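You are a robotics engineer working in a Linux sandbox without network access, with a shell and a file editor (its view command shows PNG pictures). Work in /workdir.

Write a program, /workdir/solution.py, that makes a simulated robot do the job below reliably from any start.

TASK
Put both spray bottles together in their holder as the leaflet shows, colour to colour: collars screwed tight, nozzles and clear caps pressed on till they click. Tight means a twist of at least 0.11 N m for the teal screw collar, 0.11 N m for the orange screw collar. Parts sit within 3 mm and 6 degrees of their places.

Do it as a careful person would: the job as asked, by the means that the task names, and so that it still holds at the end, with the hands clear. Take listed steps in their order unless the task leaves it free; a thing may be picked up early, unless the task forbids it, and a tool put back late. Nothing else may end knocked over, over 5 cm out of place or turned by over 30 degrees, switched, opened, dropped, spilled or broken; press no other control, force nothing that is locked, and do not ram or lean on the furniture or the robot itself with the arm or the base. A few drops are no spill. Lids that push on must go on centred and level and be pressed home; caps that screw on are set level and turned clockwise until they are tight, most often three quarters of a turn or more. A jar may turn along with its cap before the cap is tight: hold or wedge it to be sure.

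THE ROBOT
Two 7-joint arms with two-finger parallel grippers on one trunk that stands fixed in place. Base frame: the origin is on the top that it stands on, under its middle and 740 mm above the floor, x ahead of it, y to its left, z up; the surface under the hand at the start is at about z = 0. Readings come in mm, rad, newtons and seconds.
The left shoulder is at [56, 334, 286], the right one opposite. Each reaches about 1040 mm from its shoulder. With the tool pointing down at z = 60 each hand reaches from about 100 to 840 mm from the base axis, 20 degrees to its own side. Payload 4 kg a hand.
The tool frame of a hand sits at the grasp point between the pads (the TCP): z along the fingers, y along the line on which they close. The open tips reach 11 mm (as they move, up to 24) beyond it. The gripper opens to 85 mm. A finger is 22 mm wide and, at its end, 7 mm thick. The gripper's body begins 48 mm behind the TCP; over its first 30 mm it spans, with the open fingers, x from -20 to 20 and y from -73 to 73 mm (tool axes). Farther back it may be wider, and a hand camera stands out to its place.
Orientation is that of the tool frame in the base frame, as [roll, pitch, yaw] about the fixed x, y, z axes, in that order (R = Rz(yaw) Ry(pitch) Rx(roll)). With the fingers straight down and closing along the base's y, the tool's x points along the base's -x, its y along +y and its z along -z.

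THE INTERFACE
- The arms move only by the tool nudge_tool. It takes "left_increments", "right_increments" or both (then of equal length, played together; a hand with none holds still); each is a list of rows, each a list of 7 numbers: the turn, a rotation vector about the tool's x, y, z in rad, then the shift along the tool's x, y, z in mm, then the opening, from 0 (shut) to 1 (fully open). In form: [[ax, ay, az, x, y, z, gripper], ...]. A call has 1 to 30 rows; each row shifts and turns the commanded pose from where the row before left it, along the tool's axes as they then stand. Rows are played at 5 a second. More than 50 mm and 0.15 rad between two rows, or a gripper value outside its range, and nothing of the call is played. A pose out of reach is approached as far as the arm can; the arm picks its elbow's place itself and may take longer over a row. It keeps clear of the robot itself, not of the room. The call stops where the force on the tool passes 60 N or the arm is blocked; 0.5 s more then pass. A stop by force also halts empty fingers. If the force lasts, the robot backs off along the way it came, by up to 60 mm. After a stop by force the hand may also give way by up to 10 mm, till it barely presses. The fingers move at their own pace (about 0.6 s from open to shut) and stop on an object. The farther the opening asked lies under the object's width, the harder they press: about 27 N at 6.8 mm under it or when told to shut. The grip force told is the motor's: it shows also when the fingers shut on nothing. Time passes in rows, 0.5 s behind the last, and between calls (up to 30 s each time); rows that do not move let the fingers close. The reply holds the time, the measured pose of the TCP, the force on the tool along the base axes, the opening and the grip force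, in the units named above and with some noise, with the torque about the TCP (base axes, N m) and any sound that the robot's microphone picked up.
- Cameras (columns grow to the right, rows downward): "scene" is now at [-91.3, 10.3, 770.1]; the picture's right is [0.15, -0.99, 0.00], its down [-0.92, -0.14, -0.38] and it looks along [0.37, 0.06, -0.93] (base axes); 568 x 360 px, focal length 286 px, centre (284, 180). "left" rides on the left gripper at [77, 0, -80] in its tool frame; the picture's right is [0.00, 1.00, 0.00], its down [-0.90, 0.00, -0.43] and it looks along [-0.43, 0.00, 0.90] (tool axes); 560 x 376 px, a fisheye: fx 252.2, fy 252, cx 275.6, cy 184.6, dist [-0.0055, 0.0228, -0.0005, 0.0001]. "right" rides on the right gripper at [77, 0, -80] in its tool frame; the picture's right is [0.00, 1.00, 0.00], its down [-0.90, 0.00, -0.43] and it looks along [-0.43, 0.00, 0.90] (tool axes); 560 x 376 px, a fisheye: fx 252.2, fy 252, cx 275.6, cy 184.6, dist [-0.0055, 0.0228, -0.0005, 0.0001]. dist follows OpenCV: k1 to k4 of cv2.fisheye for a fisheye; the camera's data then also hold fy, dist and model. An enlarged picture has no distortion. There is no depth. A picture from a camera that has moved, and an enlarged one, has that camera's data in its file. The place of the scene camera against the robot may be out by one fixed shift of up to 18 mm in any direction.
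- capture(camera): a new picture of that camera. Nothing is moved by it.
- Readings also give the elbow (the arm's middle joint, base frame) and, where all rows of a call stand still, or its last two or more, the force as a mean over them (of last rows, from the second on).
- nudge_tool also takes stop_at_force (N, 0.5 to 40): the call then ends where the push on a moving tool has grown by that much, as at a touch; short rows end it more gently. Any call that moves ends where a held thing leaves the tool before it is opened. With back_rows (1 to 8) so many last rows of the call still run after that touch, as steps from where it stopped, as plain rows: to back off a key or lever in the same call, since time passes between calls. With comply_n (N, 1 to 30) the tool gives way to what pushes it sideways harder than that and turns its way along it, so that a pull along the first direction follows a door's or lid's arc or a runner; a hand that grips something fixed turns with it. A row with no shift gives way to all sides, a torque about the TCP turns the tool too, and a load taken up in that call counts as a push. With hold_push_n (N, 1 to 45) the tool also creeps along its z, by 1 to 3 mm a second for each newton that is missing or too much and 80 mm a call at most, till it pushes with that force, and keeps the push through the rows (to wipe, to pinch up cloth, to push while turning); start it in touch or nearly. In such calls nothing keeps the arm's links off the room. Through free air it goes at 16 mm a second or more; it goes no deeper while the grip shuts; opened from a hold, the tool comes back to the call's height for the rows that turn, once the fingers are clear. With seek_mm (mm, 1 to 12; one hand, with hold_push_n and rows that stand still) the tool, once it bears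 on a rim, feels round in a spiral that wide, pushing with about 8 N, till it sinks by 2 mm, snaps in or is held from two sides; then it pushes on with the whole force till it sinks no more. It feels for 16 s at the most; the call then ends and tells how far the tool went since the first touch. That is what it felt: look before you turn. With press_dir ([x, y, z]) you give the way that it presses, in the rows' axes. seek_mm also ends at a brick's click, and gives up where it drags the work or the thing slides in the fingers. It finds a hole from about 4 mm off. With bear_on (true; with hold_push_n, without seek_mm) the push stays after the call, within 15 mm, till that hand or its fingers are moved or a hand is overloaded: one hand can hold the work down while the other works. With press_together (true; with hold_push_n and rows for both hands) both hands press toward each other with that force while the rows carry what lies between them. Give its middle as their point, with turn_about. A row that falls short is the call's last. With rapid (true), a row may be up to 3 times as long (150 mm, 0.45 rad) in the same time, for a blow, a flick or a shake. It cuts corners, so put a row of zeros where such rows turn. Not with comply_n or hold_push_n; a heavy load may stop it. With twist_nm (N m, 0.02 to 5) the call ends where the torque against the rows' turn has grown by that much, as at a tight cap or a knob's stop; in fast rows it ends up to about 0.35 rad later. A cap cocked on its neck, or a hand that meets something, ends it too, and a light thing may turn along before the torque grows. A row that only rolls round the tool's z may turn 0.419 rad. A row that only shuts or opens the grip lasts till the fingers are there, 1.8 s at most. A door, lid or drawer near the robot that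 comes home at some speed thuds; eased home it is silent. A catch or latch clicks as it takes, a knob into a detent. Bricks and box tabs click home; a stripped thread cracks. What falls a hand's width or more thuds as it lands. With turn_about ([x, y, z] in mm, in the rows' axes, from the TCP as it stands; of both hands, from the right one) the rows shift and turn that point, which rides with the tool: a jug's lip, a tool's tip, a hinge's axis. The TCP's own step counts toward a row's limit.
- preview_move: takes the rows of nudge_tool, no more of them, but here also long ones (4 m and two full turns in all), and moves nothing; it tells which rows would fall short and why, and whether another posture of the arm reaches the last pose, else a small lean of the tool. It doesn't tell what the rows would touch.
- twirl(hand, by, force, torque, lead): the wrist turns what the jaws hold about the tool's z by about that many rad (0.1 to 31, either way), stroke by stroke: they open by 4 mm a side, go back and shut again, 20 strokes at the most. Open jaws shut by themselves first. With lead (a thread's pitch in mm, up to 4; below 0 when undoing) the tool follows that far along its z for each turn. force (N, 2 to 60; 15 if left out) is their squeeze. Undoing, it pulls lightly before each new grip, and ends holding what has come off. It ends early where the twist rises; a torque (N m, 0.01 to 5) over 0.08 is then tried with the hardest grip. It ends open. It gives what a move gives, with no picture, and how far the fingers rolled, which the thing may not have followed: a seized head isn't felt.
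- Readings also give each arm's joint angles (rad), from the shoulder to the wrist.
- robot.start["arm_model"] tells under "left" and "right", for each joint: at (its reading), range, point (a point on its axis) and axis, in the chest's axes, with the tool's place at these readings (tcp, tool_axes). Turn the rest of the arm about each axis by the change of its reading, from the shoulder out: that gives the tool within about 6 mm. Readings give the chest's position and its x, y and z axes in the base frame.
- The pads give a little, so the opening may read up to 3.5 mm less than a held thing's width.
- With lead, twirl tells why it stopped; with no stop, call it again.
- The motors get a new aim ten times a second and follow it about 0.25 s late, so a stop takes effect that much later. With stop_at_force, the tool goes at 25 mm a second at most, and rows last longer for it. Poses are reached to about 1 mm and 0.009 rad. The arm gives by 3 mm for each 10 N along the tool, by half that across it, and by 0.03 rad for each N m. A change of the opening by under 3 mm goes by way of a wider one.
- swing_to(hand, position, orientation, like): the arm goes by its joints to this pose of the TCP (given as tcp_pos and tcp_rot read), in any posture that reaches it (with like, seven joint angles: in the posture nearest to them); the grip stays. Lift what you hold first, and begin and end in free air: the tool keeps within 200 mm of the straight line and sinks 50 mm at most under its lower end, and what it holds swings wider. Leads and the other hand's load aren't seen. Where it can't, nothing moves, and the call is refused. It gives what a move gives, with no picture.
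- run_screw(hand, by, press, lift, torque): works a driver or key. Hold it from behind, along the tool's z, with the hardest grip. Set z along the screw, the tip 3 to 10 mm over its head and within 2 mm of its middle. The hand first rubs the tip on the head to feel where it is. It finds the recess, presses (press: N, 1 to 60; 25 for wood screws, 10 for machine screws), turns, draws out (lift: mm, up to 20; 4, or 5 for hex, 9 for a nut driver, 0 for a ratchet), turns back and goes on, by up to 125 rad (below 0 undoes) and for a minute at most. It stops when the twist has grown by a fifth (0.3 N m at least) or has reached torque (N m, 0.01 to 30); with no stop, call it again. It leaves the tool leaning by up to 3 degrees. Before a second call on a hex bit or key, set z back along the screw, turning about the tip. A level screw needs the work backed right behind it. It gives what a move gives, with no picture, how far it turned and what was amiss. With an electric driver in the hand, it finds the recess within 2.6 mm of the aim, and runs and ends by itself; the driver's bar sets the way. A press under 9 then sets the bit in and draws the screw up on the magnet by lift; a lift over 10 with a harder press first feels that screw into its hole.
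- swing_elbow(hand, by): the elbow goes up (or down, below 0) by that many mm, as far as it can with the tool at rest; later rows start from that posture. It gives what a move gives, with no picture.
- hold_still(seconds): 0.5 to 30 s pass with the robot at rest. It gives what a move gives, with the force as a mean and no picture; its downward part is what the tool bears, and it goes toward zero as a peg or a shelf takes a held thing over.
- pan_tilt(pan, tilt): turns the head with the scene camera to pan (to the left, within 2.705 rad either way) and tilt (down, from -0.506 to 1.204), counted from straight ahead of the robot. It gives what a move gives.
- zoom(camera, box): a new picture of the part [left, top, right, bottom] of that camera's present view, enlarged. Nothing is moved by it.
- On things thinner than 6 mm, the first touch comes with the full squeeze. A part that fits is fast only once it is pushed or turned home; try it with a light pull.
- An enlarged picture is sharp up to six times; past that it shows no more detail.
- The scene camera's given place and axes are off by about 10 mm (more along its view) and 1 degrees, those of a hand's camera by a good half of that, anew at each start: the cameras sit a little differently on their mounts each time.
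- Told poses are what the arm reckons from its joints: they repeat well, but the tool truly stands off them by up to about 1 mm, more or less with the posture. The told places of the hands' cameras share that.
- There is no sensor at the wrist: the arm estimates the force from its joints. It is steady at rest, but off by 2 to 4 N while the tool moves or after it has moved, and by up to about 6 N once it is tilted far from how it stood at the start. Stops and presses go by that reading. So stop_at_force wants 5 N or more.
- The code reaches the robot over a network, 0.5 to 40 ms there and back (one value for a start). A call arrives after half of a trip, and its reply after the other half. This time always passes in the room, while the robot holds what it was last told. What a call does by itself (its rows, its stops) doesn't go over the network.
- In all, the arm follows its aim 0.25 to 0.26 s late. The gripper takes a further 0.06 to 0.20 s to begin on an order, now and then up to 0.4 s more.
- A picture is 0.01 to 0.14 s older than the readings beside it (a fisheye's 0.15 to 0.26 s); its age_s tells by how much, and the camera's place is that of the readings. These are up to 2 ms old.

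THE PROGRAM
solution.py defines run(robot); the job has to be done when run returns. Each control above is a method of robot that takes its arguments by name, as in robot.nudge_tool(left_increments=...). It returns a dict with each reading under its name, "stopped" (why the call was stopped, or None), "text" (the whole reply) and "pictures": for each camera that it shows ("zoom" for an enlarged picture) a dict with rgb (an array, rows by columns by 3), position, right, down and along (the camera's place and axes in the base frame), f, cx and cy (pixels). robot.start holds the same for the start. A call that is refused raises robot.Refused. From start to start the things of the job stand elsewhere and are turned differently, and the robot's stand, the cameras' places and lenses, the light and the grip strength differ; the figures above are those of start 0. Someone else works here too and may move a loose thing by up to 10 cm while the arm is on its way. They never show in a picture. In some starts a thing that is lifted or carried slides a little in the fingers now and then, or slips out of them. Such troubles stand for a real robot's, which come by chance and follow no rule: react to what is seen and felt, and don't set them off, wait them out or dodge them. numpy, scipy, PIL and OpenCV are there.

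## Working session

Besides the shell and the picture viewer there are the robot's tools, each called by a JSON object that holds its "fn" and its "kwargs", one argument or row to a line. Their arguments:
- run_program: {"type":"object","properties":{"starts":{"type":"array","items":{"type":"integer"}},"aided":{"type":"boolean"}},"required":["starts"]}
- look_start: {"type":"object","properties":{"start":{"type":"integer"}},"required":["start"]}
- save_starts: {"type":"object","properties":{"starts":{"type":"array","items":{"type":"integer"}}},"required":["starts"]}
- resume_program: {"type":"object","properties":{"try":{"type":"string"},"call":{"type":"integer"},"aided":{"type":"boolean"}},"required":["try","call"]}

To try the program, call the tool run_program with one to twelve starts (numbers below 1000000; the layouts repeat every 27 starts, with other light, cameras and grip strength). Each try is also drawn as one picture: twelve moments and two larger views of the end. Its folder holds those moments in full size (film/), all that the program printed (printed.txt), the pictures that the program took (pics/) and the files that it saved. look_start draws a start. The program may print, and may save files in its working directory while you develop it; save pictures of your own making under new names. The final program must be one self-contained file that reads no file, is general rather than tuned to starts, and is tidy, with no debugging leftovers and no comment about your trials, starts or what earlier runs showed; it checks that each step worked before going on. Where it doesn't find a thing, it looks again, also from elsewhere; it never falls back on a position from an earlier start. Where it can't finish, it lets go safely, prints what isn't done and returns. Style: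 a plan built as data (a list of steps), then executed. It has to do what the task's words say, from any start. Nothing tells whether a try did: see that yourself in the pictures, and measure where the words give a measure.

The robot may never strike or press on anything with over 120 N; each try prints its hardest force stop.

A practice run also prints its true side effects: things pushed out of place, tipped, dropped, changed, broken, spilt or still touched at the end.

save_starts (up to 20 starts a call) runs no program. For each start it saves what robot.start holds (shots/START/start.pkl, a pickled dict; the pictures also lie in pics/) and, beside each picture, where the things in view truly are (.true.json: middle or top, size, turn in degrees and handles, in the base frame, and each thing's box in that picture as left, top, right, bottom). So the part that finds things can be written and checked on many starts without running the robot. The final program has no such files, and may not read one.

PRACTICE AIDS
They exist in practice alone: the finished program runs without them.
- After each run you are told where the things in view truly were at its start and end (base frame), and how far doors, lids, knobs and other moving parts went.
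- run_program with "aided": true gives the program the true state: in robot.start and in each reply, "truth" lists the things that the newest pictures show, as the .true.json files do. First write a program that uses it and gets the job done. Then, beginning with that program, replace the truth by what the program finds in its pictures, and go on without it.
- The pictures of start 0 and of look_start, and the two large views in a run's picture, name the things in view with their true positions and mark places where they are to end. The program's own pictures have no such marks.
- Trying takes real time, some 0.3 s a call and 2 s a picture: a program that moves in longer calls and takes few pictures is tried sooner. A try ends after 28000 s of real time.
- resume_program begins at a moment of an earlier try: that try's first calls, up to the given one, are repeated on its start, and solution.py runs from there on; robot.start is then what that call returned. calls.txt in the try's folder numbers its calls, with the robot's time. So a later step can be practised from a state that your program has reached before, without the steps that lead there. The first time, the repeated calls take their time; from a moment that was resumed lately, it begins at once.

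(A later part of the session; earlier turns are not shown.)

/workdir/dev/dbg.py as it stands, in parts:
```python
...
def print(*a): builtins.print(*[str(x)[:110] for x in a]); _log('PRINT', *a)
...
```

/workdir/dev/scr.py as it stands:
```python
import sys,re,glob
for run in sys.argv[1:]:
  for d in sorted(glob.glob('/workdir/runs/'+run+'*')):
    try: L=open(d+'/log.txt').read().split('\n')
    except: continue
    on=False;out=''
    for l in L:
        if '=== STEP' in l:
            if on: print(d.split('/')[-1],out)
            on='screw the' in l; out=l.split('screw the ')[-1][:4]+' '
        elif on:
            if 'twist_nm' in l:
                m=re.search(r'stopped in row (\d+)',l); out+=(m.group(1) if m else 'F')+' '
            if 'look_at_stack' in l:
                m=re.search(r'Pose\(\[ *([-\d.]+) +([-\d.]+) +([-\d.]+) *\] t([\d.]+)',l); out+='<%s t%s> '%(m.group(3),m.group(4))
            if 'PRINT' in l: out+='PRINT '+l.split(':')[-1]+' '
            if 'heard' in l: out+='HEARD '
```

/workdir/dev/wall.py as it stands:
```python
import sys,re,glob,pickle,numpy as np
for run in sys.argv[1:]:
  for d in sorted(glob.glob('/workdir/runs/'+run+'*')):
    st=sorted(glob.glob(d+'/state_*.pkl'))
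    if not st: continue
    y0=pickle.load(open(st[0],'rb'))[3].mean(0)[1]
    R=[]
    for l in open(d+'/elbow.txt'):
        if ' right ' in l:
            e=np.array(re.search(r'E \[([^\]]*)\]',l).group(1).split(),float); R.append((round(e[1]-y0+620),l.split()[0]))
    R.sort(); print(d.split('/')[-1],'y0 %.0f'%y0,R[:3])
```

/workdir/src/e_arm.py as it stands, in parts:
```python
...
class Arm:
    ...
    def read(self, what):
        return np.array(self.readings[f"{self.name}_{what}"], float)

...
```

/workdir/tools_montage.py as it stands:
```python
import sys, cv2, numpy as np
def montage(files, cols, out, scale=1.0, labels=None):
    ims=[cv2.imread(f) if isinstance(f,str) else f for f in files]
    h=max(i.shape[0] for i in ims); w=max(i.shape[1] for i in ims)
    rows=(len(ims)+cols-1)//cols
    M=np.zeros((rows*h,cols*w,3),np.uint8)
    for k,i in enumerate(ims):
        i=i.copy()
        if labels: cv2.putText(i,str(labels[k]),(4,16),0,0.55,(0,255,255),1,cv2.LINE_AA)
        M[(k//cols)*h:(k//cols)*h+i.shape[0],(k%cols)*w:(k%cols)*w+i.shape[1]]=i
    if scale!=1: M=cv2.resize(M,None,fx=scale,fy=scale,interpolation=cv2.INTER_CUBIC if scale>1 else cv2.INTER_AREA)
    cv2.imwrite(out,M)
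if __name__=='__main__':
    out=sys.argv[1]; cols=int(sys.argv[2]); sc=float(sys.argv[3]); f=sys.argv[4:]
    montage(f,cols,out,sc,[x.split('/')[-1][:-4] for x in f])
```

```bash
cd /workdir; grep -l -e leant -e crack runs/04[78]*/log.txt; cat runs/04[78]*/log.txt | grep -o "heard: [a-z, ]*" | sort | uniq -c; for d in runs/048*; do echo -n "$(grep -c 'heard: snap' $d/log.txt) "; done; echo; python3 dev/scr.py 048 | awk '{printf "%s | ", $0} NR%2==0{print ""}' | sed 's/048_start//g'; python3 dev/wall.py 048 | cut -c1-50; cat src/b_shapes.py src/c_vision.py
```

```text
     94 heard: snap
      8 heard: thud
      1 heard: thud, thud
4 4 4 4 4 4 4 4 4 4 4 4 
136 teal <120.07 t0.1> 5 4 8 4 5 2 5 3 4 <112.07 t0.9>  | 136 oran <120.25 t0.2> 2 4 <114.47 t0.6>  | 
139 teal <119.84 t0.8> 2 4 <111.78 t0.5>  | 139 oran <119.22 t0.6> 2 3 <112.32 t0.6>  | 
140 teal <119.81 t0.4> 2 3 <111.59 t0.1>  | 140 oran <119.79 t0.2> 3 3 <112.34 t0.3>  | 
141 teal <120.83 t0.1> 3 3 <112.37 t0.5>  | 141 oran <119.58 t0.3> 3 3 <112.18 t0.9>  | 
144 teal <119.66 t0.5> 2 3 <114.55 t0.8>  | 144 oran <120.38 t0.1> 2 3 <112.21 t0.4>  | 
147 teal <119.69 t0.3> 3 3 <111.85 t0.6>  | 147 oran <119.29 t0.6> 2 4 <111.44 t0.5>  | 
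150 teal <120.12 t0.1> 3 2 <112.51 t0.1>  | 150 oran <120.03 t0.1> 2 3 <112.3 t0.3>  | 
151 teal <120.58 t0.8> 2 3 <111.84 t0.3>  | 151 oran <119.46 t0.7> 2 3 <112.01 t0.3>  | 
153 teal <120.09 t0.4> 4 4 <113.3 t0.4>  | 153 oran <119.95 t0.2> 2 2 <112.41 t0.3>  | 
154 teal <119.39 t1.0> 3 3 <111.95 t0.7>  | 154 oran <120.13 t0.2> 3 3 <111.84 t0.4>  | 
156 teal <119.22 t0.6> 2 3 <111.39 t0.8>  | 156 oran <119.94 t0.0> 3 3 <112.48 t0.4>  | 
157 teal <120.06 t0.2> 2 4 <112.16 t0.2>  | 157 oran <120.04 t0.1> 2 5 <111.58 t0.4>  | 
048_start136 y0 -55 [(328, '106'), (328, '107'), (
048_start139 y0 -55 [(245, '540'), (245, '541'), (
048_start140 y0 -55 [(311, '67'), (325, '444'), (3
048_start141 y0 45 [(194, '512'), (194, '513'), (1
048_start144 y0 45 [(225, '664'), (225, '665'), (2
048_start147 y0 -4 [(257, '56'), (257, '57'), (258
048_start150 y0 -5 [(219, '498'), (219, '499'), (2
048_start151 y0 145 [(141, '2'), (141, '318'), (14
048_start153 y0 45 [(228, '67'), (239, '430'), (24
048_start154 y0 -5 [(274, '510'), (274, '511'), (2
048_start156 y0 95 [(149, '512'), (149, '516'), (1
048_start157 y0 -6 [(239, '542'), (239, '543'), (2
# ---------------------------------------------------------------- the parts

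COLOURS = ("teal", "orange")


class Shape:
    """A solid of revolution: its section and its sharp rims, as (radius, height over the foot)."""

    def __init__(self, section, rims, clear=False):
        self.section = np.array(section, float)
        self.radius, self.height = self.section.max(0)
        self.rims = np.array(rims, float)
        self.clear = clear
        self.spacing = (self.radius + self.height / 4) / 14
        solid = np.zeros((int(self.height * 10) + 20, int(self.radius * 10) + 10), np.uint8)
        cv2.fillPoly(solid, [np.round(self.section * 10 + [0, 10]).astype(np.int32)], 1)
        self.solid = cv2.erode(solid, np.ones((5, 5), np.uint8)) > 0

    def drop(self, axis):
        """How far its lowest point lies under its middle."""
        flat = np.sqrt(max(1 - axis[2] ** 2, 0))
        return (self.section[:, 0] * flat - (self.section[:, 1] - self.height / 2) * axis[2]).max()

    def standing(self, place, z):
        """Its pose when it stands upright at that place with its foot at height z."""
        return Pose(np.array([place[0], place[1], z + self.height / 2]), UP)

    def hidden(self, points, eye):
        """Which points the solid itself hides from the eye (both in its own axes)."""
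        steps = 0.5 + np.linspace(0, 1, 40) ** 2 * np.hypot(self.height, 2 * self.radius)
        along = points[:, None] + unit(eye - points)[:, None] * steps[:, None]
        rows = np.clip(along[..., 2] * 10 + 10.5, 0, self.solid.shape[0] - 1).astype(int)
        columns = np.minimum(np.hypot(along[..., 0], along[..., 1]) * 10 + 0.5, self.solid.shape[1] - 1)
        return self.solid[rows, columns.astype(int)].any(1)

    def edges(self, pose, eye):
        """Points on the rims and on the outline that the eye sees, and the edges' directions there."""
        foot = pose.middle - pose.axis * self.height / 2
        high = (eye - foot) @ pose.axis
        out = eye - foot - high * pose.axis + 1e-6
        wide = np.linalg.norm(out)
        axes = np.array([out / wide, np.cross(pose.axis, out / wide), pose.axis])
        sides = np.diff(self.section, axis=0)
        points, ways = [], []
        for k, (r, z) in enumerate(np.r_[self.rims, self.section[1:-1]]):
            a = np.linspace(0, 2 * np.pi, max(12, int(2 * np.pi * r / self.spacing)), endpoint=False)
            if k >= len(self.rims):  # a soft corner shows only where it is the outline
                if r == 0 or (self.rims == (r, z)).all(1).any():
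                    continue
                facing = [dz * (wide * np.cos(a) - r) > dr * (high - z) for dr, dz in sides[k - len(self.rims):][:2]]
                a = a[facing[0] != facing[1]]
            points.append(np.c_[r * np.cos(a), r * np.sin(a), np.full_like(a, z)])
            ways.append(np.c_[-np.sin(a), np.cos(a), np.zeros_like(a)])
        for k, ((r, z), (dr, dz)) in enumerate(zip(self.section, sides)):
            cosine = (r + dr / dz * (high - z)) / wide if dz > 0 else 1
            if abs(cosine) < 0.98:
                sine = np.sqrt(1 - cosine ** 2)
                count = int(np.ceil(dz * max(wide / np.hypot(wide, high), 0.3) / self.spacing))
                for outward in np.array([[cosine, sine, 0], [cosine, -sine, 0]]):
                    way = outward * dr + UP * dz
                    points.append(outward * r + UP * z + way * (np.arange(count)[:, None] + 0.5) / count)
                    ways.append(np.tile(unit(way), (count, 1)))
        points, ways = np.concatenate(points), np.concatenate(ways)
        seen = np.ones(len(points), bool) if self.clear else ~self.hidden(points, np.array([wide, 0, high]))
        return foot + points[seen] @ axes, ways[seen] @ axes


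BOTTLE = Shape([(0, 0), (15.5, 0), (16.8, 1.3), (16.8, 76), (15.8, 81.8), (12.5, 85), (9, 86), (9, 98), (6.6, 98),
                (6.6, 84), (0, 84)], [(16.9, 35), (16.9, 63.5), (9, 98), (6.6, 98)])
PUMP = Shape([(0, 0), (1.25, 0), (1.25, 55), (4.75, 63), (4.75, 88), (9, 88), (9, 90), (6, 90), (6, 101),
              (5.2, 102), (1.9, 102), (1.9, 110), (0, 110)], [(6, 101), (1.9, 110)])
FLANGE, TUBE = 88.0, 2.5
PUMP_TOP = Shape([(0, 0), (9, 0), (9, 2), (6, 2), (6, 13), (5.2, 14), (1.9, 14), (1.9, 22), (0, 22)],
                 [(6, 13), (1.9, 22)])
SKIRT = [(13.7, 0), (14.1, 14.9), (13, 16), (9.4, 16), (9.4, 20.9), (8.5, 22)]
SKIRT_RIMS = [(14.1, 14.9), (13, 16), (9.4, 20.9), (8.5, 22)]
COLLAR = Shape([(10, 0), *SKIRT, (6.8, 22), (6.8, 13.6), (10, 13.6)], [(10, 0), *SKIRT_RIMS, (6.8, 22)])
NOZZLE = Shape([(2.9, 0), (7.4, 0), (7.4, 11.8), (6.5, 13), (0, 13), (0, 7), (2.9, 7)],
               [(2.9, 0), (7.4, 0), (7.4, 11.8), (6.5, 13)])
SPRAY_HEAD = Shape([(0, 0), *SKIRT, (6, 22), (6, 26.5), (7.4, 26.5), (7.4, 38.3), (6.5, 39.5), (0, 39.5)],
                   [*SKIRT_RIMS, (7.4, 38.3), (6.5, 39.5)])
CAP = Shape([(0, 27), (9.8, 27), (9.8, 0), (12.4, 0), (12.4, 28.2), (11, 30), (0, 30)],
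            [(9.8, 0), (12.4, 0), (11, 30)], clear=True)
RING = Shape([(19.35, 0), (26, 0)], [(19.35, 0), (26, 0)], clear=True)


@dataclass(frozen=True)
class Kind:
    """A sort of part. Seen from near by, at least the share sure of its edges shows.

    It is gripped where it is so wide, within band; from above, the fingertips go down to tips."""
    name: str
    shape: Shape
    tint: str
    sure: float = 0.5
    width: float = 0.0
    band: tuple = (0, 0)
    tips: float = 0.0


BOTTLES = {colour: Kind(f"{colour} bottle", BOTTLE, colour, 0.48, 34, (30, 76), 56) for colour in COLOURS}
COLLARS = {colour: Kind(f"{colour} collar", COLLAR, colour, 0.5, 27.8, (0, 15), 2.5) for colour in COLOURS}
CAPS = Kind("cap", CAP, "pale", 0.38, 24.8, (0, 27), 11)
NOZZLES = Kind("nozzle", NOZZLE, "dark", 0.55, 14.8, (0, 12), 2.5)
PUMPS = Kind("pump", PUMP, "pale", 0.48, 12, (90, 101), 92)
FALLEN_PUMPS = Kind("pump", PUMP, "pale", 0.48, 9.5, (3, 82))
KINDS = [*BOTTLES.values(), *COLLARS.values(), FALLEN_PUMPS, CAPS, NOZZLES]

# ---------------------------------------------------------------- pictures

class View:
    """An enlarged picture with its camera; mount is that camera's shift and turn from its told place."""

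    def __init__(self, picture, mount=np.zeros(6)):
        self.rgb = picture["rgb"]
        self.told = np.array(picture["position"]), np.array([picture[k] for k in ("right", "down", "along")]).T
        self.f = picture["f"]
        self.centre = np.array([picture["cx"], picture["cy"]]) - 0.5
        self.size = np.array(self.rgb.shape[1::-1])
        self.blurred, self.tints = {}, {}
        self.remount(mount)

    def remount(self, mount):
        eye, axes = self.told
        self.eye, self.axes = eye + axes @ mount[:3], axes @ turn(mount[3:])

    def project(self, points):
        seen = (points - self.eye) @ self.axes
        return self.centre + self.f * seen[..., :2] / np.maximum(seen[..., 2:], 1)

    def on_level(self, pixels, z):
        """The points at height z that these pixels show."""
        flat = (pixels - self.centre) / self.f
        rays = flat @ self.axes[:, :2].T + self.axes[:, 2]
        return self.eye + rays * (z - self.eye[2]) / rays[..., 2:]

    def scale(self, point):
        """Pixels for each mm at that point."""
        return self.f / max((point - self.eye) @ self.axes[:, 2], 1)

    def shows(self, pixels, margin=0):
        return ((pixels >= margin) & (pixels <= self.size - 1 - margin)).all(-1)

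    def tones(self, blur):
        """The blurred picture on a log scale, so that an edge counts the same in light and shade."""
        blur = round(max(blur, 0.7) * 3) / 3
        if blur not in self.blurred:
            self.blurred[blur] = cv2.GaussianBlur(np.log(self.rgb.astype(np.float32) + 25), (0, 0), blur)
        return self.blurred[blur]

    def tint(self, name):
        """How much each pixel has that tint, from 0 to 1. Dark and pale count against the surroundings."""
        if name not in self.tints:
            red, green, blue = cv2.split(cv2.GaussianBlur(self.rgb.astype(np.float32), (0, 0), 1) + 4)
            if name == "teal":
                share = (np.minimum(green, 1.2 * blue) - red) / green * 4 - 1
            elif name == "orange":
                share = np.minimum(0.68 - green / red, 0.52 - blue / red) * 7
            else:
                level = blue if name == "pale" else np.maximum(red, blue)
                shrink = 1 / max(self.scale(self.on_level(self.size / 2, 0)), 1)
                small = cv2.resize(level.clip(0, 255).astype(np.uint8), None, fx=shrink, fy=shrink)
                around = cv2.resize(cv2.medianBlur(small, 71 if name == "pale" else 45), tuple(self.size)) + 1.0
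                if name == "pale":
                    grey = (np.minimum(red, blue) / np.maximum(red, blue) - 0.55) * 6
                    share = np.minimum((level / around - 1.05) * 5, grey)
                else:
                    share = np.minimum((0.88 - level / around) * 3.5, 2 - np.abs(red - blue) / around * 6)
            self.tints[name] = share.clip(0, 1).astype(np.float32)
        return self.tints[name]

    def cover(self, shape, pose, grow=0.0):
        """The pixels that a part covers, with so many mm round it."""
        circle = np.array([heading(a) for a in range(0, 360, 15)]) @ upright(pose.axis).T
        hoops = [self.project(pose.middle + pose.axis * (z - shape.height / 2) + r * circle) for r, z in shape.section]
        mask = np.zeros(self.rgb.shape[:2], np.uint8)
        for pair in zip(hoops, hoops[1:] + hoops[:1]):
            hull = cv2.convexHull(np.concatenate(pair).astype(np.int32))
            cv2.fillConvexPoly(mask, hull, 1)
            cv2.polylines(mask, [hull], True, 1, int(2 * grow * self.scale(pose.middle)) + 1)
        return mask > 0

    def trace(self, shape, pose, keep=None):
        """The part's edges in this picture: points, their pixels and the normals there."""
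        points, ways = shape.edges(pose, self.eye)
        if keep:
            points, ways = points[keep(points)], ways[keep(points)]
        pixels = self.project(points)
        return points, pixels, unit(self.project(points + 0.1 * ways) - pixels)[:, ::-1] * [1, -1]

    def probe(self, pixels, normals, reach):
        """Seeks an edge within reach of each pixel along its normal: how far off it is, and how sure (0 to 1)."""
        step = max(reach / 8, 0.6)
        offsets = np.arange(-12, 13) * step
        tones = self.tones(step)
        lines = [(pixels + normals[:, ::-1] * [side, -side])[:, None] + normals[:, None] * offsets[:, None]
                 for side in (-2 * step, 2 * step)]
        left, right = (cv2.remap(tones, line.astype(np.float32), None, cv2.INTER_LINEAR,
                                 borderMode=cv2.BORDER_REPLICATE) for line in lines)
        mean = (left + right) / 2
        across = np.linalg.norm(mean[:, 4:] - mean[:, :-4], axis=2)
        clean = np.maximum(across - np.linalg.norm(left - right, axis=2)[:, 2:-2], 0)
        sure = (clean ** 2 / (clean ** 2 + 0.06 ** 2))[:, 1:-1]
        before, at, after = across[:, :-2], across[:, 1:-1], across[:, 2:]
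        peak = offsets[3:-3] + step * np.clip((after - before) / np.maximum(4 * at - 2 * (before + after), 1e-6), -1, 1)
        sure = sure * ((at >= before) & (at > after))
        best = np.arange(len(pixels)), (sure * at ** 0.3 * np.exp(-(peak / reach) ** 2)).argmax(1)
        return peak[best], sure[best] * self.shows(pixels, 3)


def support(shape, pose, views, keep=None):
    """The share of the part's edges that the pictures show where they should be."""
    found = []
    for view in views:
        _, pixels, normals = view.trace(shape, pose, keep)
        slack = max(0.4 * view.scale(pose.middle), 1.0)
        if len(pixels):
            off, sure = view.probe(pixels, normals, 1.5 * slack)
            found.extend(sure * np.exp(-0.5 * (off / slack) ** 2))
    return np.sum(found) / (len(found) + 10)


def fit(shape, guess, views, play, axes=np.eye(3), reach=2.5, keep=None):
    """Moves a guessed pose till the part's edges lie on those in the pictures.

    play is how far the guess may be out, along (mm) and about (rad) the given axes."""
    change, pose = np.zeros(6), guess
    for wide in np.r_[np.geomspace(reach, 0.6, 6), 0.6, 0.6]:
        normal, pull = np.diag(1 / np.square(play)), -change / np.square(play)
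        for view in views:
            points, pixels, normals = view.trace(shape, pose, keep)
            if not len(points):
                continue
            scale = view.scale(pose.middle)
            reach_px = max(wide * scale, 1.5)
            off, sure = view.probe(pixels, normals, reach_px)
            moves = [np.tile(a, (len(points), 1)) for a in axes.T] + [np.cross(a, points - pose.middle) for a in axes.T]
            slopes = np.array([((view.project(points + 0.01 * m) - pixels) * normals).sum(1) * 100 for m in moves])
            weights = sure / (1 + (2 * off / reach_px) ** 2) ** 2 / reach_px ** 2
            normal += slopes * weights @ slopes.T
            pull += slopes @ (weights * off)
        change += np.linalg.solve(normal, pull)
        pose = Pose(guess.middle + axes @ change[:3], turn(axes @ change[3:]) @ guess.axis)
    pose.score = support(shape, pose, views, keep)
    return pose


def polish(shape, pose, views, play, axes=np.eye(3), keep=None):
    """Edges that lie close together can hold a fit in the wrong place: tries anew from round about it."""
    starts = [Pose(pose.middle + axes @ way * 1.2, pose.axis) for way in np.r_[np.eye(3), -np.eye(3)]]
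    other = max((fit(shape, start, views, play, axes, 1.0, keep) for start in starts), key=lambda pose: pose.score)
    return other if other.score > pose.score + 0.03 else pose


def slide(shape, guesses, view, reach, keep=None):
    """Shifts each guess level, by up to reach, to where its edges match the picture best. The best come first."""
    middle = guesses[0].middle
    scale = view.scale(middle)
    step = max(1.0, shape.spacing * 0.7 * scale)
    far = int(reach * scale / step) + 1
    half = far + int((np.hypot(shape.height / 2, shape.radius) * 1.4 + gap([g.middle for g in guesses], middle).max())
                     * scale / step) + 3
    corner = view.project(middle) - half * step
    patch = cv2.warpAffine(view.tones(step * 0.7), np.c_[np.eye(2) * step, corner], (2 * half + 1,) * 2,
                           flags=cv2.INTER_LINEAR | cv2.WARP_INVERSE_MAP, borderValue=(np.nan,) * 3)
    down, right = np.gradient(patch, axis=(0, 1))
    slopes = np.array([np.linalg.norm(right * np.cos(a) + down * np.sin(a), axis=2) for a in np.arange(8) * np.pi / 8])
    clean = np.fmax(slopes - np.roll(slopes, 4, axis=0), 0)
    maps = clean / (clean + 0.06)
    moved = []
    for guess in guesses:
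        _, pixels, normals = view.trace(shape, guess, keep)
        bins = np.round(np.arctan2(normals[:, 1], normals[:, 0]) * 8 / np.pi).astype(int) % 8
        total = np.zeros((2 * far + 1,) * 2)
        for k, (u, v) in zip(bins, np.clip(np.round((pixels - corner) / step).astype(int), far, 2 * half - far)):
            total += maps[k, v - far:v + far + 1, u - far:u + far + 1]
        shift = (np.array(np.unravel_index(total.argmax(), total.shape))[::-1] - far) * step
        moved.append(Pose(view.on_level(view.project(guess.middle) + shift, guess.middle[2]), guess.axis,
                          total.max() / (len(bins) + 10)))
    return sorted(moved, key=lambda pose: -pose.score)


def spots(view, kind, least=0.12, hollow=False):
    """The pixels where a patch of the kind's tint and size stands out, or a hollow one, the clearest first."""
    size = kind.shape.radius * view.scale(view.on_level(view.size / 2, 0))
    shrink = min(4 / size, 1)
    tint = cv2.resize(view.tint(kind.tint), None, fx=shrink, fy=shrink, interpolation=cv2.INTER_AREA)
    size *= shrink
    against = cv2.GaussianBlur(tint, (0, 0), (0.25 if hollow else 2) * size)
    stands_out = cv2.GaussianBlur(tint, (0, 0), 0.7 * size) - against
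    rows, columns = np.nonzero((stands_out == cv2.dilate(stands_out, np.ones((7, 7)))) & (stands_out > least))
    order = np.argsort(-stands_out[rows, columns])
    return (np.c_[columns, rows][order] + 0.5) / shrink


def contrast(kind, pose, view):
    """How much more of the kind's tint lies inside its outline than just outside."""
    inside = view.cover(kind.shape, pose)
    outside = view.cover(kind.shape, pose, 5) & ~view.cover(kind.shape, pose, 1)
    tint = view.tint(kind.tint)
    return tint[inside].sum() / (inside.sum() + 1) - tint[outside].sum() / (outside.sum() + 1)


def rests(shape, view, pixel, ground):
    """The ways in which a part may stand or lie at this pixel. A pump lies on its flange and the end of its tube."""
    if shape is PUMP:
        flange = view.on_level(pixel, ground(view.on_level(pixel, 14)) + shape.radius)
        ends = [flange - FLANGE * heading(a) for a in range(0, 360, 4)]
        axes = [unit(flange - np.r_[end[:2], ground(end) + 1]) for end in ends]
        return [Pose(flange - axis * (FLANGE - shape.height / 2), axis) for axis in axes]
    long = shape.height > 4 * shape.radius
    axes = [UP, -UP] + [heading(a) for a in np.arange(0, 360, 7.5 if long else 15)]
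    if not long:
        axes += [unit(UP + 0.45 * heading(a)) for a in range(0, 360, 45)]
    floors = [ground(view.on_level(pixel, 5 + shape.drop(axis))) for axis in axes]
    return [Pose(view.on_level(pixel, floor + shape.drop(axis)), axis) for axis, floor in zip(axes, floors)]


def lies(kind, view, pixel, ground):
    """The likeliest poses of a part of that kind at this pixel, the best first."""
    shape = kind.shape
    slid = slide(shape, rests(shape, view, pixel, ground), view, 4 + 0.35 * shape.height)
    tried = slid[:3] + [pose for pose in slid[3:] if abs(pose.axis[2]) == 1]
    tried += [Pose(slid[0].middle, -slid[0].axis)]
    poses = [fit(shape, pose, [view], [3, 3, 1.5, 0.1, 0.1, 0.1], reach=1.5 * shape.spacing + 1) for pose in tried]
    return sorted(poses, key=lambda pose: -pose.score)


def identify(kind, views, guess, ground):
    """How the part near a guess rests, from pictures taken from different sides."""
    shape = kind.shape
    guesses = [pose for view in views for pose in lies(kind, view, view.project(guess.middle), ground)]
    guesses += [guess, Pose(guesses[0].middle, -guesses[0].axis)]
    poses = [fit(shape, guess, views, [3, 3, 3, 0.15, 0.15, 0.15], reach=2) for guess in guesses]
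    pose = max(poses, key=lambda pose: pose.score * (1.03 if pose.tilt < 5 else 1))
    axis = np.sign(pose.axis[2]) * UP if abs(pose.axis[2]) > 0.995 else pose.axis
    axis = unit(axis * [1, 1, 0]) if abs(axis[2]) < 0.05 else axis
    level = ground(pose.middle) + shape.drop(axis)
    if abs(axis[2]) in (0, 1) and abs(level - pose.middle[2]) < 3.5:
        play = [2, 2, 0.01, 1e-4, 1e-4, 0.05]
        pose = fit(shape, Pose(np.r_[pose.middle[:2], level], axis), views, play, reach=1.5)
    return pose


def ring_edges(view, guess, reach):
    """Finds a ring of the holder near a guess: its pose, the pixels on its edges and their radii."""
    nearer = [Pose(guess + (view.eye - guess) * share, UP) for share in np.linspace(-0.135, 0.135, 7)]
    ring = max((fit(RING, pose, [view], [3, 3, 25, 0.02, 0.02, 0.02], upright(unit(view.eye - pose.middle)))
                for pose in slide(RING, nearer, view, reach)[:3]), key=lambda pose: pose.score)
    points, pixels, normals = view.trace(RING, ring)
    radii = np.linalg.norm(points - ring.middle, axis=1)
    off, sure = view.probe(pixels, normals, max(0.6 * view.scale(guess), 1.5))
    good = (sure > 0.6) & (np.abs(off) < max(0.4 * view.scale(guess), 1))
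    ring = Pose(view.on_level(view.project(ring.middle), guess[2]), UP, ring.score)
    return ring, (pixels + normals * off[:, None])[good], radii[good]


def calibrate(sightings, rings, ring_play):
    """The camera's mount, and the places of the rings, that explain all sightings (view, ring, pixels, radii).

    An arm's told place drifts a little with its height, so the rings may seem to drift too."""
    lowest = min(view.told[0][2] for view, *_ in sightings)

    def misses(values):
        found = [values[:3] / 12, values[3:6] / 0.015, values[6:10] / ring_play, values[10:] / 0.01]
        for view, k, pixels, radii in sightings:
            view.remount(values[:6])
            middle = rings[k][:2] + values[6 + 2 * k:][:2] + values[10:] * (view.told[0][2] - lowest)
            found.append((gap(view.on_level(pixels, HOLDER_TOP), middle) - radii) / 1.5)
        return np.concatenate(found)

    solved = least_squares(misses, np.zeros(12), x_scale=[1] * 3 + [0.003] * 3 + [1] * 4 + [0.003] * 2)
    miss = 1.5 * misses(solved.x)[12:].std()
    return solved.x[:6], rings + np.c_[solved.x[6:10].reshape(2, 2), [0, 0]], miss
```

```bash
cd /workdir; awk '/STEP screw the teal/,/STEP set the orange collar/' runs/048_start136/log.txt | sed 's/Pose//g; s/  */ /g' | cut -c1-250; cat dev/stk.py dev/scr.py dev/t0.py; cat dev/dbg.py
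```

```text
 402.9 #261 === STEP screw the teal collar tight real 734
 413.6 #266 lastlook ([289.46 -9.52 64.02] t0.1 h134 s0.32) shift [-0.87 0.85 0.02]
 416.6 #267 left [296.4 -1.7 71.8] F [-0.1, -1.0, -0.6] w 54.3 g 0.2 {'stop_at_force': 10} 
 417.7 #268 left [296.7 -1.6 72. ] F [1.5, -1.4, 0.4] w 33.9 g 16.3 
 425.6 #274 look_at_stack right teal Top120.0 ([288.49 -10.34 120.07] t0.1 h151 s0.82) 
 435.4 #279 right [288.4 -10.3 129.1] F [-0.5, -0.6, 1.2] w 27.7 g 16.6 
 442.0 #281 right [288.2 -10.3 126.8] F [0.4, -0.4, 2.4] w 36.7 g 0.1 
 450.6 #286 right [288.4 -10.8 128.6] F [-0.5, 1.2, -0.2] w 27.7 g 15.9 
 456.9 #288 right [288.1 -10.3 126.2] F [-1.3, 0.1, 0.7] w 36.7 g 0.2 
 465.6 #293 right [288.4 -10.4 128.7] F [-0.5, 0.0, -0.5] w 28.0 g 16.4 
 472.1 #295 right [288.2 -10.5 126.1] F [-1.6, -0.2, 0.4] w 37.2 g 0.1 
 481.0 #300 right [288.5 -10.6 128.6] F [0.2, -1.0, 1.2] w 27.2 g 17.9 
 484.5 #302 right [288.4 -10.6 127.7] F [-0.5, -1.0, 0.3] w 37.2 g 0.1 
 489.6 #306 right [288.3 -10. 128.9] F [-0.8, 2.3, 2.1] w 28.0 g 15.8 
 491.5 #307 right [288.8 -9.8 128.9] F [0.6, -0.4, 2.1] w 27.2 g 18.6 {'twist_nm': 0.16} ['stopped in row 5 (right hand): the torque grew by the amount asked; the commanded pose is now the measured one']
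 492.4 #308 right [288.7 -9.8 128.7] F [-0.1, -1.0, 2.5] w 36.4 g 0.0 
 496.8 #312 right [288.4 -10.1 128.9] F [0.3, 0.5, 2.9] w 28.0 g 17.3 
 498.1 #313 right [288.4 -9.7 128.6] F [-1.9, -1.2, 0.5] w 28.0 g 17.4 {'twist_nm': 0.16} ['stopped in row 4 (right hand): the torque grew by the amount asked; the commanded pose is now the measured one']
 499.5 #314 right [288.4 -9.7 128.5] F [-0.9, -1.1, 0.2] w 37.2 g 0.0 
 503.5 #318 right [288.4 -10.4 128.7] F [-0.9, -1.8, 1.0] w 27.7 g 15.9 
 505.9 #319 right [288.9 -10.4 128.1] F [-1.4, -0.2, 0.6] w 27.2 g 19.1 {'twist_nm': 0.16} ['stopped in row 8 (right hand): the torque grew by the amount asked; the commanded pose is now the measured one']
 506.8 #320 right [288.2 -9.9 128.3] F [-0.9, 0.2, 0.7] w 36.7 g 0.1 
 512.3 #324 right [288.1 -10.2 129.2] F [0.9, 0.2, 0.8] w 28.0 g 16.7 
 513.6 #325 right [288.1 -9.8 128.9] F [0.8, -2.4, 0.1] w 27.7 g 17.1 {'twist_nm': 0.16} ['stopped in row 4 (right hand): the torque grew by the amount asked; the commanded pose is now the measured one']
 514.6 #326 right [288.2 -9.7 128.8] F [0.7, -1.3, 0.5] w 37.2 g 0.2 
 519.2 #330 right [288.3 -10.3 128.9] F [-1.8, 2.7, 2.9] w 27.7 g 19.1 
 520.9 #331 right [288.8 -9.9 128.4] F [-0.1, 0.3, 1.2] w 27.2 g 18.8 {'twist_nm': 0.16} ['stopped in row 5 (right hand): the torque grew by the amount asked; the commanded pose is now the measured one']
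 521.9 #332 right [288.8 -9.9 128.3] F [0.5, -0.5, 1.1] w 36.7 g 0.2 
 526.4 #336 right [288.8 -9.8 128.7] F [-0.6, 0.0, 0.2] w 28.0 g 17.1 
 527.2 #337 right [288.2 -10.6 128.9] F [0.2, 0.0, 1.4] w 28.0 g 17.0 {'twist_nm': 0.16} ['stopped in row 2 (right hand): the torque grew by the amount asked; the commanded pose is now the measured one']
 528.2 #338 right [288.3 -10.6 128.8] F [0.8, -0.7, 0.8] w 37.2 g 0.0 
 531.7 #342 right [288.9 -10.3 128.9] F [1.8, 0.5, 0.7] w 28.0 g 15.6 
 533.6 #343 right [289.1 -10.2 128.5] F [-2.4, 0.6, 0.2] w 27.2 g 19.3 {'twist_nm': 0.16} ['stopped in row 5 (right hand): the torque grew by the amount asked; the commanded pose is now the measured one']
 534.5 #344 right [289.1 -10.2 128.5] F [-2.8, 0.5, 0.3] w 36.7 g 0.2 
 539.0 #348 right [288.6 -10.2 129. ] F [-0.6, -3.1, 0.9] w 28.0 g 17.1 
 540.3 #349 right [288.5 -9.9 128.8] F [0.2, 1.5, 1.9] w 27.7 g 16.4 {'twist_nm': 0.16} ['stopped in row 3 (right hand): the torque grew by the amount asked; the commanded pose is now the measured one']
 541.3 #350 right [288.3 -9.8 128.8] F [-0.3, 1.3, 1.9] w 36.7 g 0.0 
 545.4 #354 right [288.4 -10.1 129.2] F [0.3, -1.0, 2.2] w 27.7 g 16.0 
 546.6 #355 right [288.4 -9.9 129. ] F [0.5, 0.7, 0.3] w 27.7 g 15.9 {'twist_nm': 0.16} ['stopped in row 4 (right hand): the torque grew by the amount asked; the commanded pose is now the measured one']
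 550.3 #357 right [287.8 -9.7 128.2] F [-0.4, -1.5, 1.3] w 37.2 g 0.1 
 552.6 #359 left [296.8 -3.6 71.7] F [0.7, -1.8, 1.4] w 54.3 g 0.0 
 566.2 #369 look_at_stack left teal Top112.5 ([291.62 -7.68 112.07] t0.9 h96 s0.64) 
 566.2 #369 === STEP set the orange collar on the orange bottle real 1180
import sys,re,glob,collections
D=collections.defaultdict(list)
for run in sys.argv[1:]:
  for d in sorted(glob.glob('/workdir/runs/'+run+'*')):
    try: L=open(d+'/log.txt').read().split('\n')
    except: continue
    retry=False; step=''
    for l in L:
        if '=== STEP' in l: step=re.sub(r'teal|orange|real \d+','',l.split('STEP')[1]); retry=False
        if 'PRINT' in l: retry=True
        if 'inspect' in l: retry=False
        m=re.search(r'look_at_stack +\w+ (\w+) (Top[\d.]+) Pose\(\[ *([-\d.]+) +([-\d.]+) +([-\d.]+) *\] t([\d.]+) h\S+ s([\d.]+)',l)
        if m: D[(step,m.group(2),retry)].append(float(m.group(7)))
for k,v in sorted(D.items()):
    v.sort(); print(k,len(v),v[:4],'...',v[-4:])
import sys,re,glob
for run in sys.argv[1:]:
  for d in sorted(glob.glob('/workdir/runs/'+run+'*')):
    try: L=open(d+'/log.txt').read().split('\n')
    except: continue
    on=False;out=''
    for l in L:
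        if '=== STEP' in l:
            if on: print(d.split('/')[-1],out)
            on='screw the' in l; out=l.split('screw the ')[-1][:4]+' '
        elif on:
            if 'twist_nm' in l:
                m=re.search(r'stopped in row (\d+)',l); out+=(m.group(1) if m else 'F')+' '
            if 'look_at_stack' in l:
                m=re.search(r'Pose\(\[ *([-\d.]+) +([-\d.]+) +([-\d.]+) *\] t([\d.]+)',l); out+='<%s t%s> '%(m.group(3),m.group(4))
            if 'PRINT' in l: out+='PRINT '+l.split(':')[-1]+' '
            if 'heard' in l: out+='HEARD '
import pickle,sys,time,glob
sys.path.insert(0,'/workdir')
from tools_montage import montage
for f in sorted(glob.glob('/workdir/src/[a-y]_*.py')): exec(compile(open(f).read(),f,'exec'))
np.set_printoptions(precision=2,suppress=True,linewidth=170)
def overlay(view,shape,pose,keep=None,crop=True,size=400,txt=''):
    _,px,n=view.trace(shape,pose,keep); c=view.project(pose.middle); h=max(np.hypot(shape.height/2,shape.radius)*1.15*view.scale(pose.middle),10) if crop else view.size[0]/2
    if crop and len(px): c=(px.min(0)+px.max(0))/2; h=(px.max(0)-px.min(0)).max()*0.62
    if not crop: c=view.size/2
    k=size/2/h; M=np.c_[np.eye(2)*k,size/2-k*c]; im=cv2.warpAffine(view.rgb[:,:,::-1].copy(),M,(size,size),flags=cv2.INTER_CUBIC)
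    im=(255*(im/255.)**0.7).astype(np.uint8)
    for p in px@M[:,:2].T+M[:,2]: cv2.circle(im,tuple(int(v) for v in p*16),14,(255,0,255),-1,cv2.LINE_AA,4)
    cv2.putText(im,txt,(3,14),0,0.5,(0,255,255),1,cv2.LINE_AA)
    return im
SH={'bottle':BOTTLE,'tube':PUMP_TOP,'collar':COLLAR,'nozzle':NOZZLE,'cap':CAP}
SH['tube']=PUMP_TOP
def kindof(t):
    n=t['name'].split(); 
    return {'bottle':n[0]+' bottle','collar':n[0]+' collar','cap':'cap','nozzle':'nozzle'}.get(n[-1]) if 'holder' not in t['name'] else None
def load(st):
    f=glob.glob(f'/workdir/runs/01[46]_start{st}/data.pkl')[0]; d=pickle.load(open(f,'rb'))
    d['H']=np.array([t for t in d['truth0'] if 'holder' in t['name']][0]['centre']); d['H'][2]=37
    from tools_truth import truth
    d['T']=[t for t in truth(st) if kindof(t)]
    return d
import json
def runview(run,n,mount=np.zeros(6)):
    """the zoom picture of my call number n in a run folder"""
    L=pickle.load(open(f'{run}/looks.pkl','rb')); F=sorted(glob.glob(f'{run}/pics/*_zoom.png'),key=lambda f:int(f.split('/')[-1].split('_')[0]))
    k=[l[0] for l in L].index(n); p=dict(L[k][2]); p['rgb']=cv2.imread(F[k])[:,:,::-1].copy(); return View(p,mount)
def runlooks(run): return [(l[0],l[1]) for l in pickle.load(open(f'{run}/looks.pkl','rb'))]


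# ======== development logging (not part of the final program)
import sys, builtins, time, pickle, traceback, os
np.set_printoptions(precision=2, suppress=True, linewidth=200)
_LOG = open('log.txt', 'w'); _S = {'t': 0, 'n': 0, 'truth': {}, 'pic': 0, 'real': time.time(), 'looks': []}
def _log(*a): builtins.print('%6.1f #%d' % (_S['t'], _S['n']), *a, file=_LOG, flush=True)
def print(*a): builtins.print(*[str(x)[:110] for x in a]); _log('PRINT', *a)
def _f(x):
    if isinstance(x, Pose): return 'Pose(%s t%.1f h%.0f s%.2f)' % (x.middle, x.tilt, np.degrees(np.arctan2(x.axis[1], x.axis[0])), x.score)
    if isinstance(x, Thing): return '%s %s m%.2f' % (x.kind.name, _f(x.pose), x.merit)
    if isinstance(x, Arm): return x.name
    if isinstance(x, Kind): return x.name
    if isinstance(x, Top): return 'Top%.1f' % (x.foot + x.shape.height / 2)
    if isinstance(x, Grasp): return 'Grasp(%s %s x%s z%s o%.0f c%.0f)' % (x.arm.name, x.position, x.axes[:, 0], x.axes[:, 2], x.opening, x.cost)
    if isinstance(x, (Seat, Job, Scene, View, Shape)): return ''
    if isinstance(x, (list, tuple)): return '[' + ' '.join(_f(y) for y in x) + ']'
    return str(x).replace('\n', '')
def _tr(name):
    w = name.split()[-1]
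    return ' '.join('T(%s t%s)' % (t['centre'], t.get('tilt')) for t in _S['last'] if w in t['name'] and 'holder' not in t['name'] and 'leaflet' not in t['name'])
def _wrap(owner, name, show=lambda a, r: _f(r), before=None):
    f = owner[name] if isinstance(owner, dict) else getattr(owner, name)
    def g(*a, **k):
        b = before(a) if before else ''
        r = f(*a, **k); _log(name, b, show(a, r)); return r
    if isinstance(owner, dict): owner[name] = g
    else: setattr(owner, name, g)
_wrap(Job, 'inspect', lambda a, r: _f(r) + ' ' + _tr(a[1].kind.name), lambda a: _f(a[1]) + ' ->')
_wrap(Job, 'look_at_stack', lambda a, r: ' '.join(map(_f, a[1:4])) + ' ' + _f(r) + ' ' + ' '.join(_tr(n) for n in ('bottle', 'tube', 'collar', 'nozzle', 'cap')))
_wrap(Job, 'look_at_load', lambda a, r: _f(a[1].load.pose) + ' world ' + _f(a[1].load_pose()) + _tr(a[1].load.kind.name.replace('pump', 'tube')), lambda a: _f(a[1].load.pose) + ' ->')
_wrap(Job, 'press_on'); _wrap(Job, 'lower_in'); _wrap(Job, 'push_on'); _wrap(Job, 'tune', lambda a, r: _f([a[1].mount, r]))
_wrap(Job, 'survey', lambda a, r: _f(a[0].scene.loose)); _wrap(Job, 'get_ready', lambda a, r: _f(a[0].scene.loose))
_wrap(globals(), 'choose_grasp'); _wrap(globals(), 'choose_resting_place', lambda a, r: _f([r[0], r[1][:, 2], r[2]]))
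_fit = fit
def fit(shape, guess, views, play, *a, **k):
    r = _fit(shape, guess, views, play, *a, **k)
    if traceback.extract_stack(limit=2)[0].name in ('pick', 'steady'): _log('lastlook', _f(r), 'shift', r.middle - guess.middle)
    return r
_pin = Job.pinpoint
def _pinpoint(shape, guess, views, shows, *a, **k):
    r = _pin(shape, guess, views, shows, *a, **k)
    fr = sys._getframe(3)
    if False:
        top = fr.f_locals['seat'].result
        q = _pin(top.shape, top.shape.standing(guess.middle, top.foot), views, lambda p: p[:, 2] > top.perch - .5, (0, 3, 7), (2, 2, 3, .05, .05, .05))
        _log('absent', _f(top), _f(q))
    return r
Job.pinpoint = staticmethod(_pinpoint)
_stroke = Job.stroke
def _rel(arm):
    T = _S['last']; p = arm.place()[0]
    near = lambda w: min((t for t in T if w in t['name'] and 'holder' not in t['name'] and 'leaflet' not in t['name']), key=lambda t: gap(t['centre'], p), default=None)
    c, b = near('collar'), near('bottle')
    return (c['yaw'] - b['yaw']) % 360 if c and b else None
def _st(arm, by, **feel):
    _stroke(arm, by, **feel)
    if by < 5 and _S['last0']: arm.robot.capture(camera=arm.name); _log('STROKE %.2f' % by, 'rel', _rel(arm))
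Job.stroke = staticmethod(_st)
_cal = calibrate
def calibrate(*a):
    r = _cal(*a); _log('calibrate', len(a[0]), r[0][:3], r[0][3:] * 1000, 'miss %.2f' % r[2]); return r
_attempt = attempt
def attempt(job, text, action, tries=8):
    _log('=== STEP', text, 'real %.0f' % (time.time() - _S['real']))
    if os.environ.get('X') is None and job.scene: pickle.dump((text, job.head_mount, [a.mount for a in job.arms], np.array(list(job.scene.rings.values())), [(t.kind.name, t.pose.middle, t.pose.axis, t.merit, t.perch) for t in job.scene.loose], [(t.kind.name, t.pose.middle, t.pose.axis, t.merit, t.perch, t.stack) for t in job.scene.built]), open('state_%d.pkl' % _S['n'], 'wb'))
    return _attempt(job, text, action, tries)
class _Robot:
    def __init__(s, robot): s.r = robot; s.start = robot.start; _S['last0'] = 'truth' in robot.start; s.Refused = robot.Refused
    def __getattr__(s, name):
        def f(**k):
            _S['n'] += 1
            try: r = getattr(s.r, name)(**k)
            except s.Refused as e: _S['n'] -= 1; _log('REFUSED', name, k.get('hand'), np.array(k.get('position', [0])), np.array(k.get('like', [0])), str(e)[:80]); raise
            _S['t'] = r.get('time_s', _S['t']); _S['last'] = r.get('truth', [])
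            for t in _S['last']:
                seen = _S['truth'].setdefault(t['name'], []); c = np.array(t['centre'])
                if c[2] < 60 and all(np.linalg.norm(c - o) > 4 for o in seen):
                    if _S['n'] > 12: _log('NEWPOS', t['name'], c, t.get('tilt'), t.get('yaw'))
                    seen.append(c)
            extra = [l[:200] for l in r['text'].split('\n') if l and not l.startswith(('hardest press', 'stops so far', 'time_s', 'left_', 'right_', 'chest', 'head pan', 'left joints', 'right joints'))]
            h = k.get('hand') or ('left' if 'left_increments' in k else 'right')
            if name == 'zoom':
                z = r['pictures']['zoom']; _S['looks'].append((_S['n'], k['camera'], {q: v for q, v in z.items() if q != 'rgb'}))
            if name in ('nudge_tool', 'swing_to'):
                print_e = open('elbow.txt', 'a'); builtins.print(_S['n'], name[:5], h, np.array(r[h + '_tcp_pos']), np.array(r[h + '_tcp_rot']), 'E', np.array(r[h + '_elbow']), 'J', np.array(r[h + '_joint angles']), file=print_e); print_e.close()
                rows = k.get(h + '_increments', [[0]]); key = (h, 'w')
                if extra or len(k) > 1 and name == 'nudge_tool' or (len(rows) == 1 and name == 'nudge_tool' and _S.get(key) != rows[0][-1]):
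                    _log('  ', h, np.array(r[h + '_tcp_pos']), 'F', r[h + '_wrist_force'], 'w', r[h + '_width'], 'g', r[h + '_grip_force'], {q: v for q, v in k.items() if 'incr' not in q and name == 'nudge_tool'} or '', extra or '')
                if name == 'nudge_tool': _S[key] = rows[0][-1]
            return r
        return f
_run = run
def run(robot):
    try: _run(_Robot(robot))
    finally:
        _log('END real %.0f' % (time.time() - _S['real'])); pickle.dump(_S['looks'], open('looks.pkl', 'wb'))
```

```bash
cd /workdir; cat > dev/scr2.py <<'E'
import sys,re,glob
rows=[]
for run in sys.argv[1:]:
  for d in sorted(glob.glob('/workdir/runs/'+run+'*')):
    try: L=open(d+'/log.txt').read().split('\n')
    except: continue
    on=False;out='';G=[];H=None
    for l in L:
        if '=== STEP' in l:
            if on and G: rows.append((sum(G)/len(G),H,d.split('/')[-1],out))
            on='screw the' in l; out=l.split('screw the ')[-1][:4]+' ';G=[];H=None
        elif on:
            m=re.search(r'w ([\d.]+) g ([\d.]+)',l)
            if m and 32<float(m.group(1))<35 and float(m.group(2))>5 and H is None: H=float(m.group(2))
            if m and 26<float(m.group(1))<29 and float(m.group(2))>5: G.append(float(m.group(2)))
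            if 'twist_nm' in l:
                m=re.search(r'stopped in row (\d+)',l); out+='r'+(m.group(1) if m else 'F')+' '
            if 'STROKE' in l: out+='(%s) '%l.split('rel')[-1].strip()[:5]
for r in sorted(rows,key=lambda r:r[0]): print('%.0f'%r[0],r[1],r[2],r[3])
E
python3 dev/scr2.py 03 04 | awk 'NR<=42 || NR%5==0'
```

```text
17 15.3 048_start136 oran r2 r4 
17 16.3 048_start136 teal r5 r4 r8 r4 r5 r2 r5 r3 r4 
17 19.3 047_start128 teal r3 r3 
18 19.7 047_start128 oran r2 r2 
18 20.9 045_start94 oran (326.0) r2 (337.0) r6 (326.0) r3 (327.0) r3 (326.0) (327.0) 
18 20.7 042_start47 teal (138.0) r4 (138.0) r2 (148.0) (137.0) 
18 21.6 045_start90 teal (164.0) r2 (176.0) r4 (165.0) (165.0) 
19 20.3 042_start47 teal (137.0) r4 (138.0) r3 (137.0) (137.0) 
19 19.8 041_start46 oran (314.0) r2 (323.0) r4 (314.0) (314.0) 
19 21.1 045_start94 teal (354.0) r3 (355.0) r5 (355.0) r3 (355.0) r2 (3.0) (355.0) 
19 20.3 042_start47 oran (227.0) r2 (227.0) r2 (227.0) (227.0) 
19 16.5 041_start46 teal (220.0) r3 (220.0) r3 (220.0) (220.0) 
19 21.4 045_start90 oran (260.0) r2 (270.0) r3 (259.0) (259.0) 
19 18.0 047_start122 oran r3 r2 
20 21.8 048_start154 teal r3 r3 
20 22.1 047_start122 teal r4 r3 
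20 21.3 045_start77 teal (343.0) r2 (350.0) r4 (355.0) (344.0) 
20 18.3 047_start111 teal r2 r3 
20 22.8 047_start116 oran r2 r3 
20 19.0 047_start108 teal r2 r2 
20 17.4 048_start154 oran r3 r3 
21 22.9 047_start116 teal r2 r3 
21 21.0 047_start108 oran r2 r2 
21 19.4 042_start45 teal (213.0) r3 (213.0) r3 (213.0) (212.0) 
21 23.5 041_start45 oran (141.0) r3 (141.0) r2 (151.0) (141.0) 
21 23.2 042_start45 oran (263.0) r3 (262.0) r2 (270.0) (263.0) 
21 20.6 048_start141 teal r3 r3 
21 24.4 045_start85 oran (216.0) r2 (221.0) r3 (223.0) (216.0) 
21 18.0 045_start77 oran (268.0) r4 (277.0) r4 (276.0) (268.0) 
22 23.4 045_start85 teal (182.0) r2 (189.0) r3 (183.0) (182.0) 
22 19.3 032_start27 teal r8 rF r6 rF r2 r3 r19 
22 23.3 041_start45 teal (213.0) r2 (222.0) r4 (224.0) (213.0) 
22 23.5 042_start45 teal (213.0) r2 (221.0) r4 (213.0) (213.0) 
22 18.8 041_start52 teal (325.0) r2 (325.0) r2 (325.0) (325.0) 
22 23.5 041_start52 oran (279.0) r2 (279.0) r2 (280.0) (279.0) 
22 24.3 035_start35 oran rF rF rF r9 r3 r3 
22 19.5 047_start111 oran r2 r3 
22 24.5 038_start35 teal r8 (500.1) r8 (509.6) rF (523.7) r9 (536.4) rF (550.4) r11 (562.9) r2 (571.2) r2 (576.4) r2 (582.2) r11 (591.5) r3 (599.9) r3 (606.1) 
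22 24.4 035_start34 teal rF rF rF r9 r4 r3 
22 19.4 032_start27 oran rF r21 r21 r13 
23 25.5 035_start71 oran rF rF rF r9 r3 r3 
23 24.3 035_start35 teal r10 r3 r3 rF r17 r4 r9 
23 24.3 035_start34 oran r10 rF rF r8 r14 r2 
24 27.3 047_start125 oran r2 r3 
24 26.9 047_start115 teal r2 r3 
27 27.9 047_start110 teal r3 r3 
28 28.3 047_start110 oran r2 r3 
29 28.3 041_start53 teal (268.0) r2 (275.0) r3 (275.0) (267.0) 
29 32.0 048_start151 oran r2 r3 
30 34.4 035_start43 oran rF rF rF r9 r3 r3 
31 27.7 041_start53 oran (35.0) r2 (41.0) r3 (43.0) (36.0) 
31 34.3 048_start150 oran r2 r3 
32 33.8 048_start156 teal r2 r3 
33 30.1 041_start68 teal (333.0) r2 (341.0) r4 (344.0) (334.0) 
33 34.2 045_start88 teal (158.0) r3 (166.0) r3 (169.0) (159.0) 
35 33.8 041_start48 oran (28.0) r2 (39.0) r4 (32.0) (28.0) 
37 41.8 032_start50 oran rF rF rF r8 r3 r3 
38 33.9 041_start48 teal (105.0) r3 (115.0) r3 (114.0) (105.0) 
39 43.1 041_start55 teal (291.0) r2 (298.0) r3 (300.0) (291.0) 
41 43.4 035_start55 teal rF rF rF r9 r3 r3 
43 44.1 041_start51 oran (127.0) r3 (134.0) r3 (137.0) (127.0) 
```

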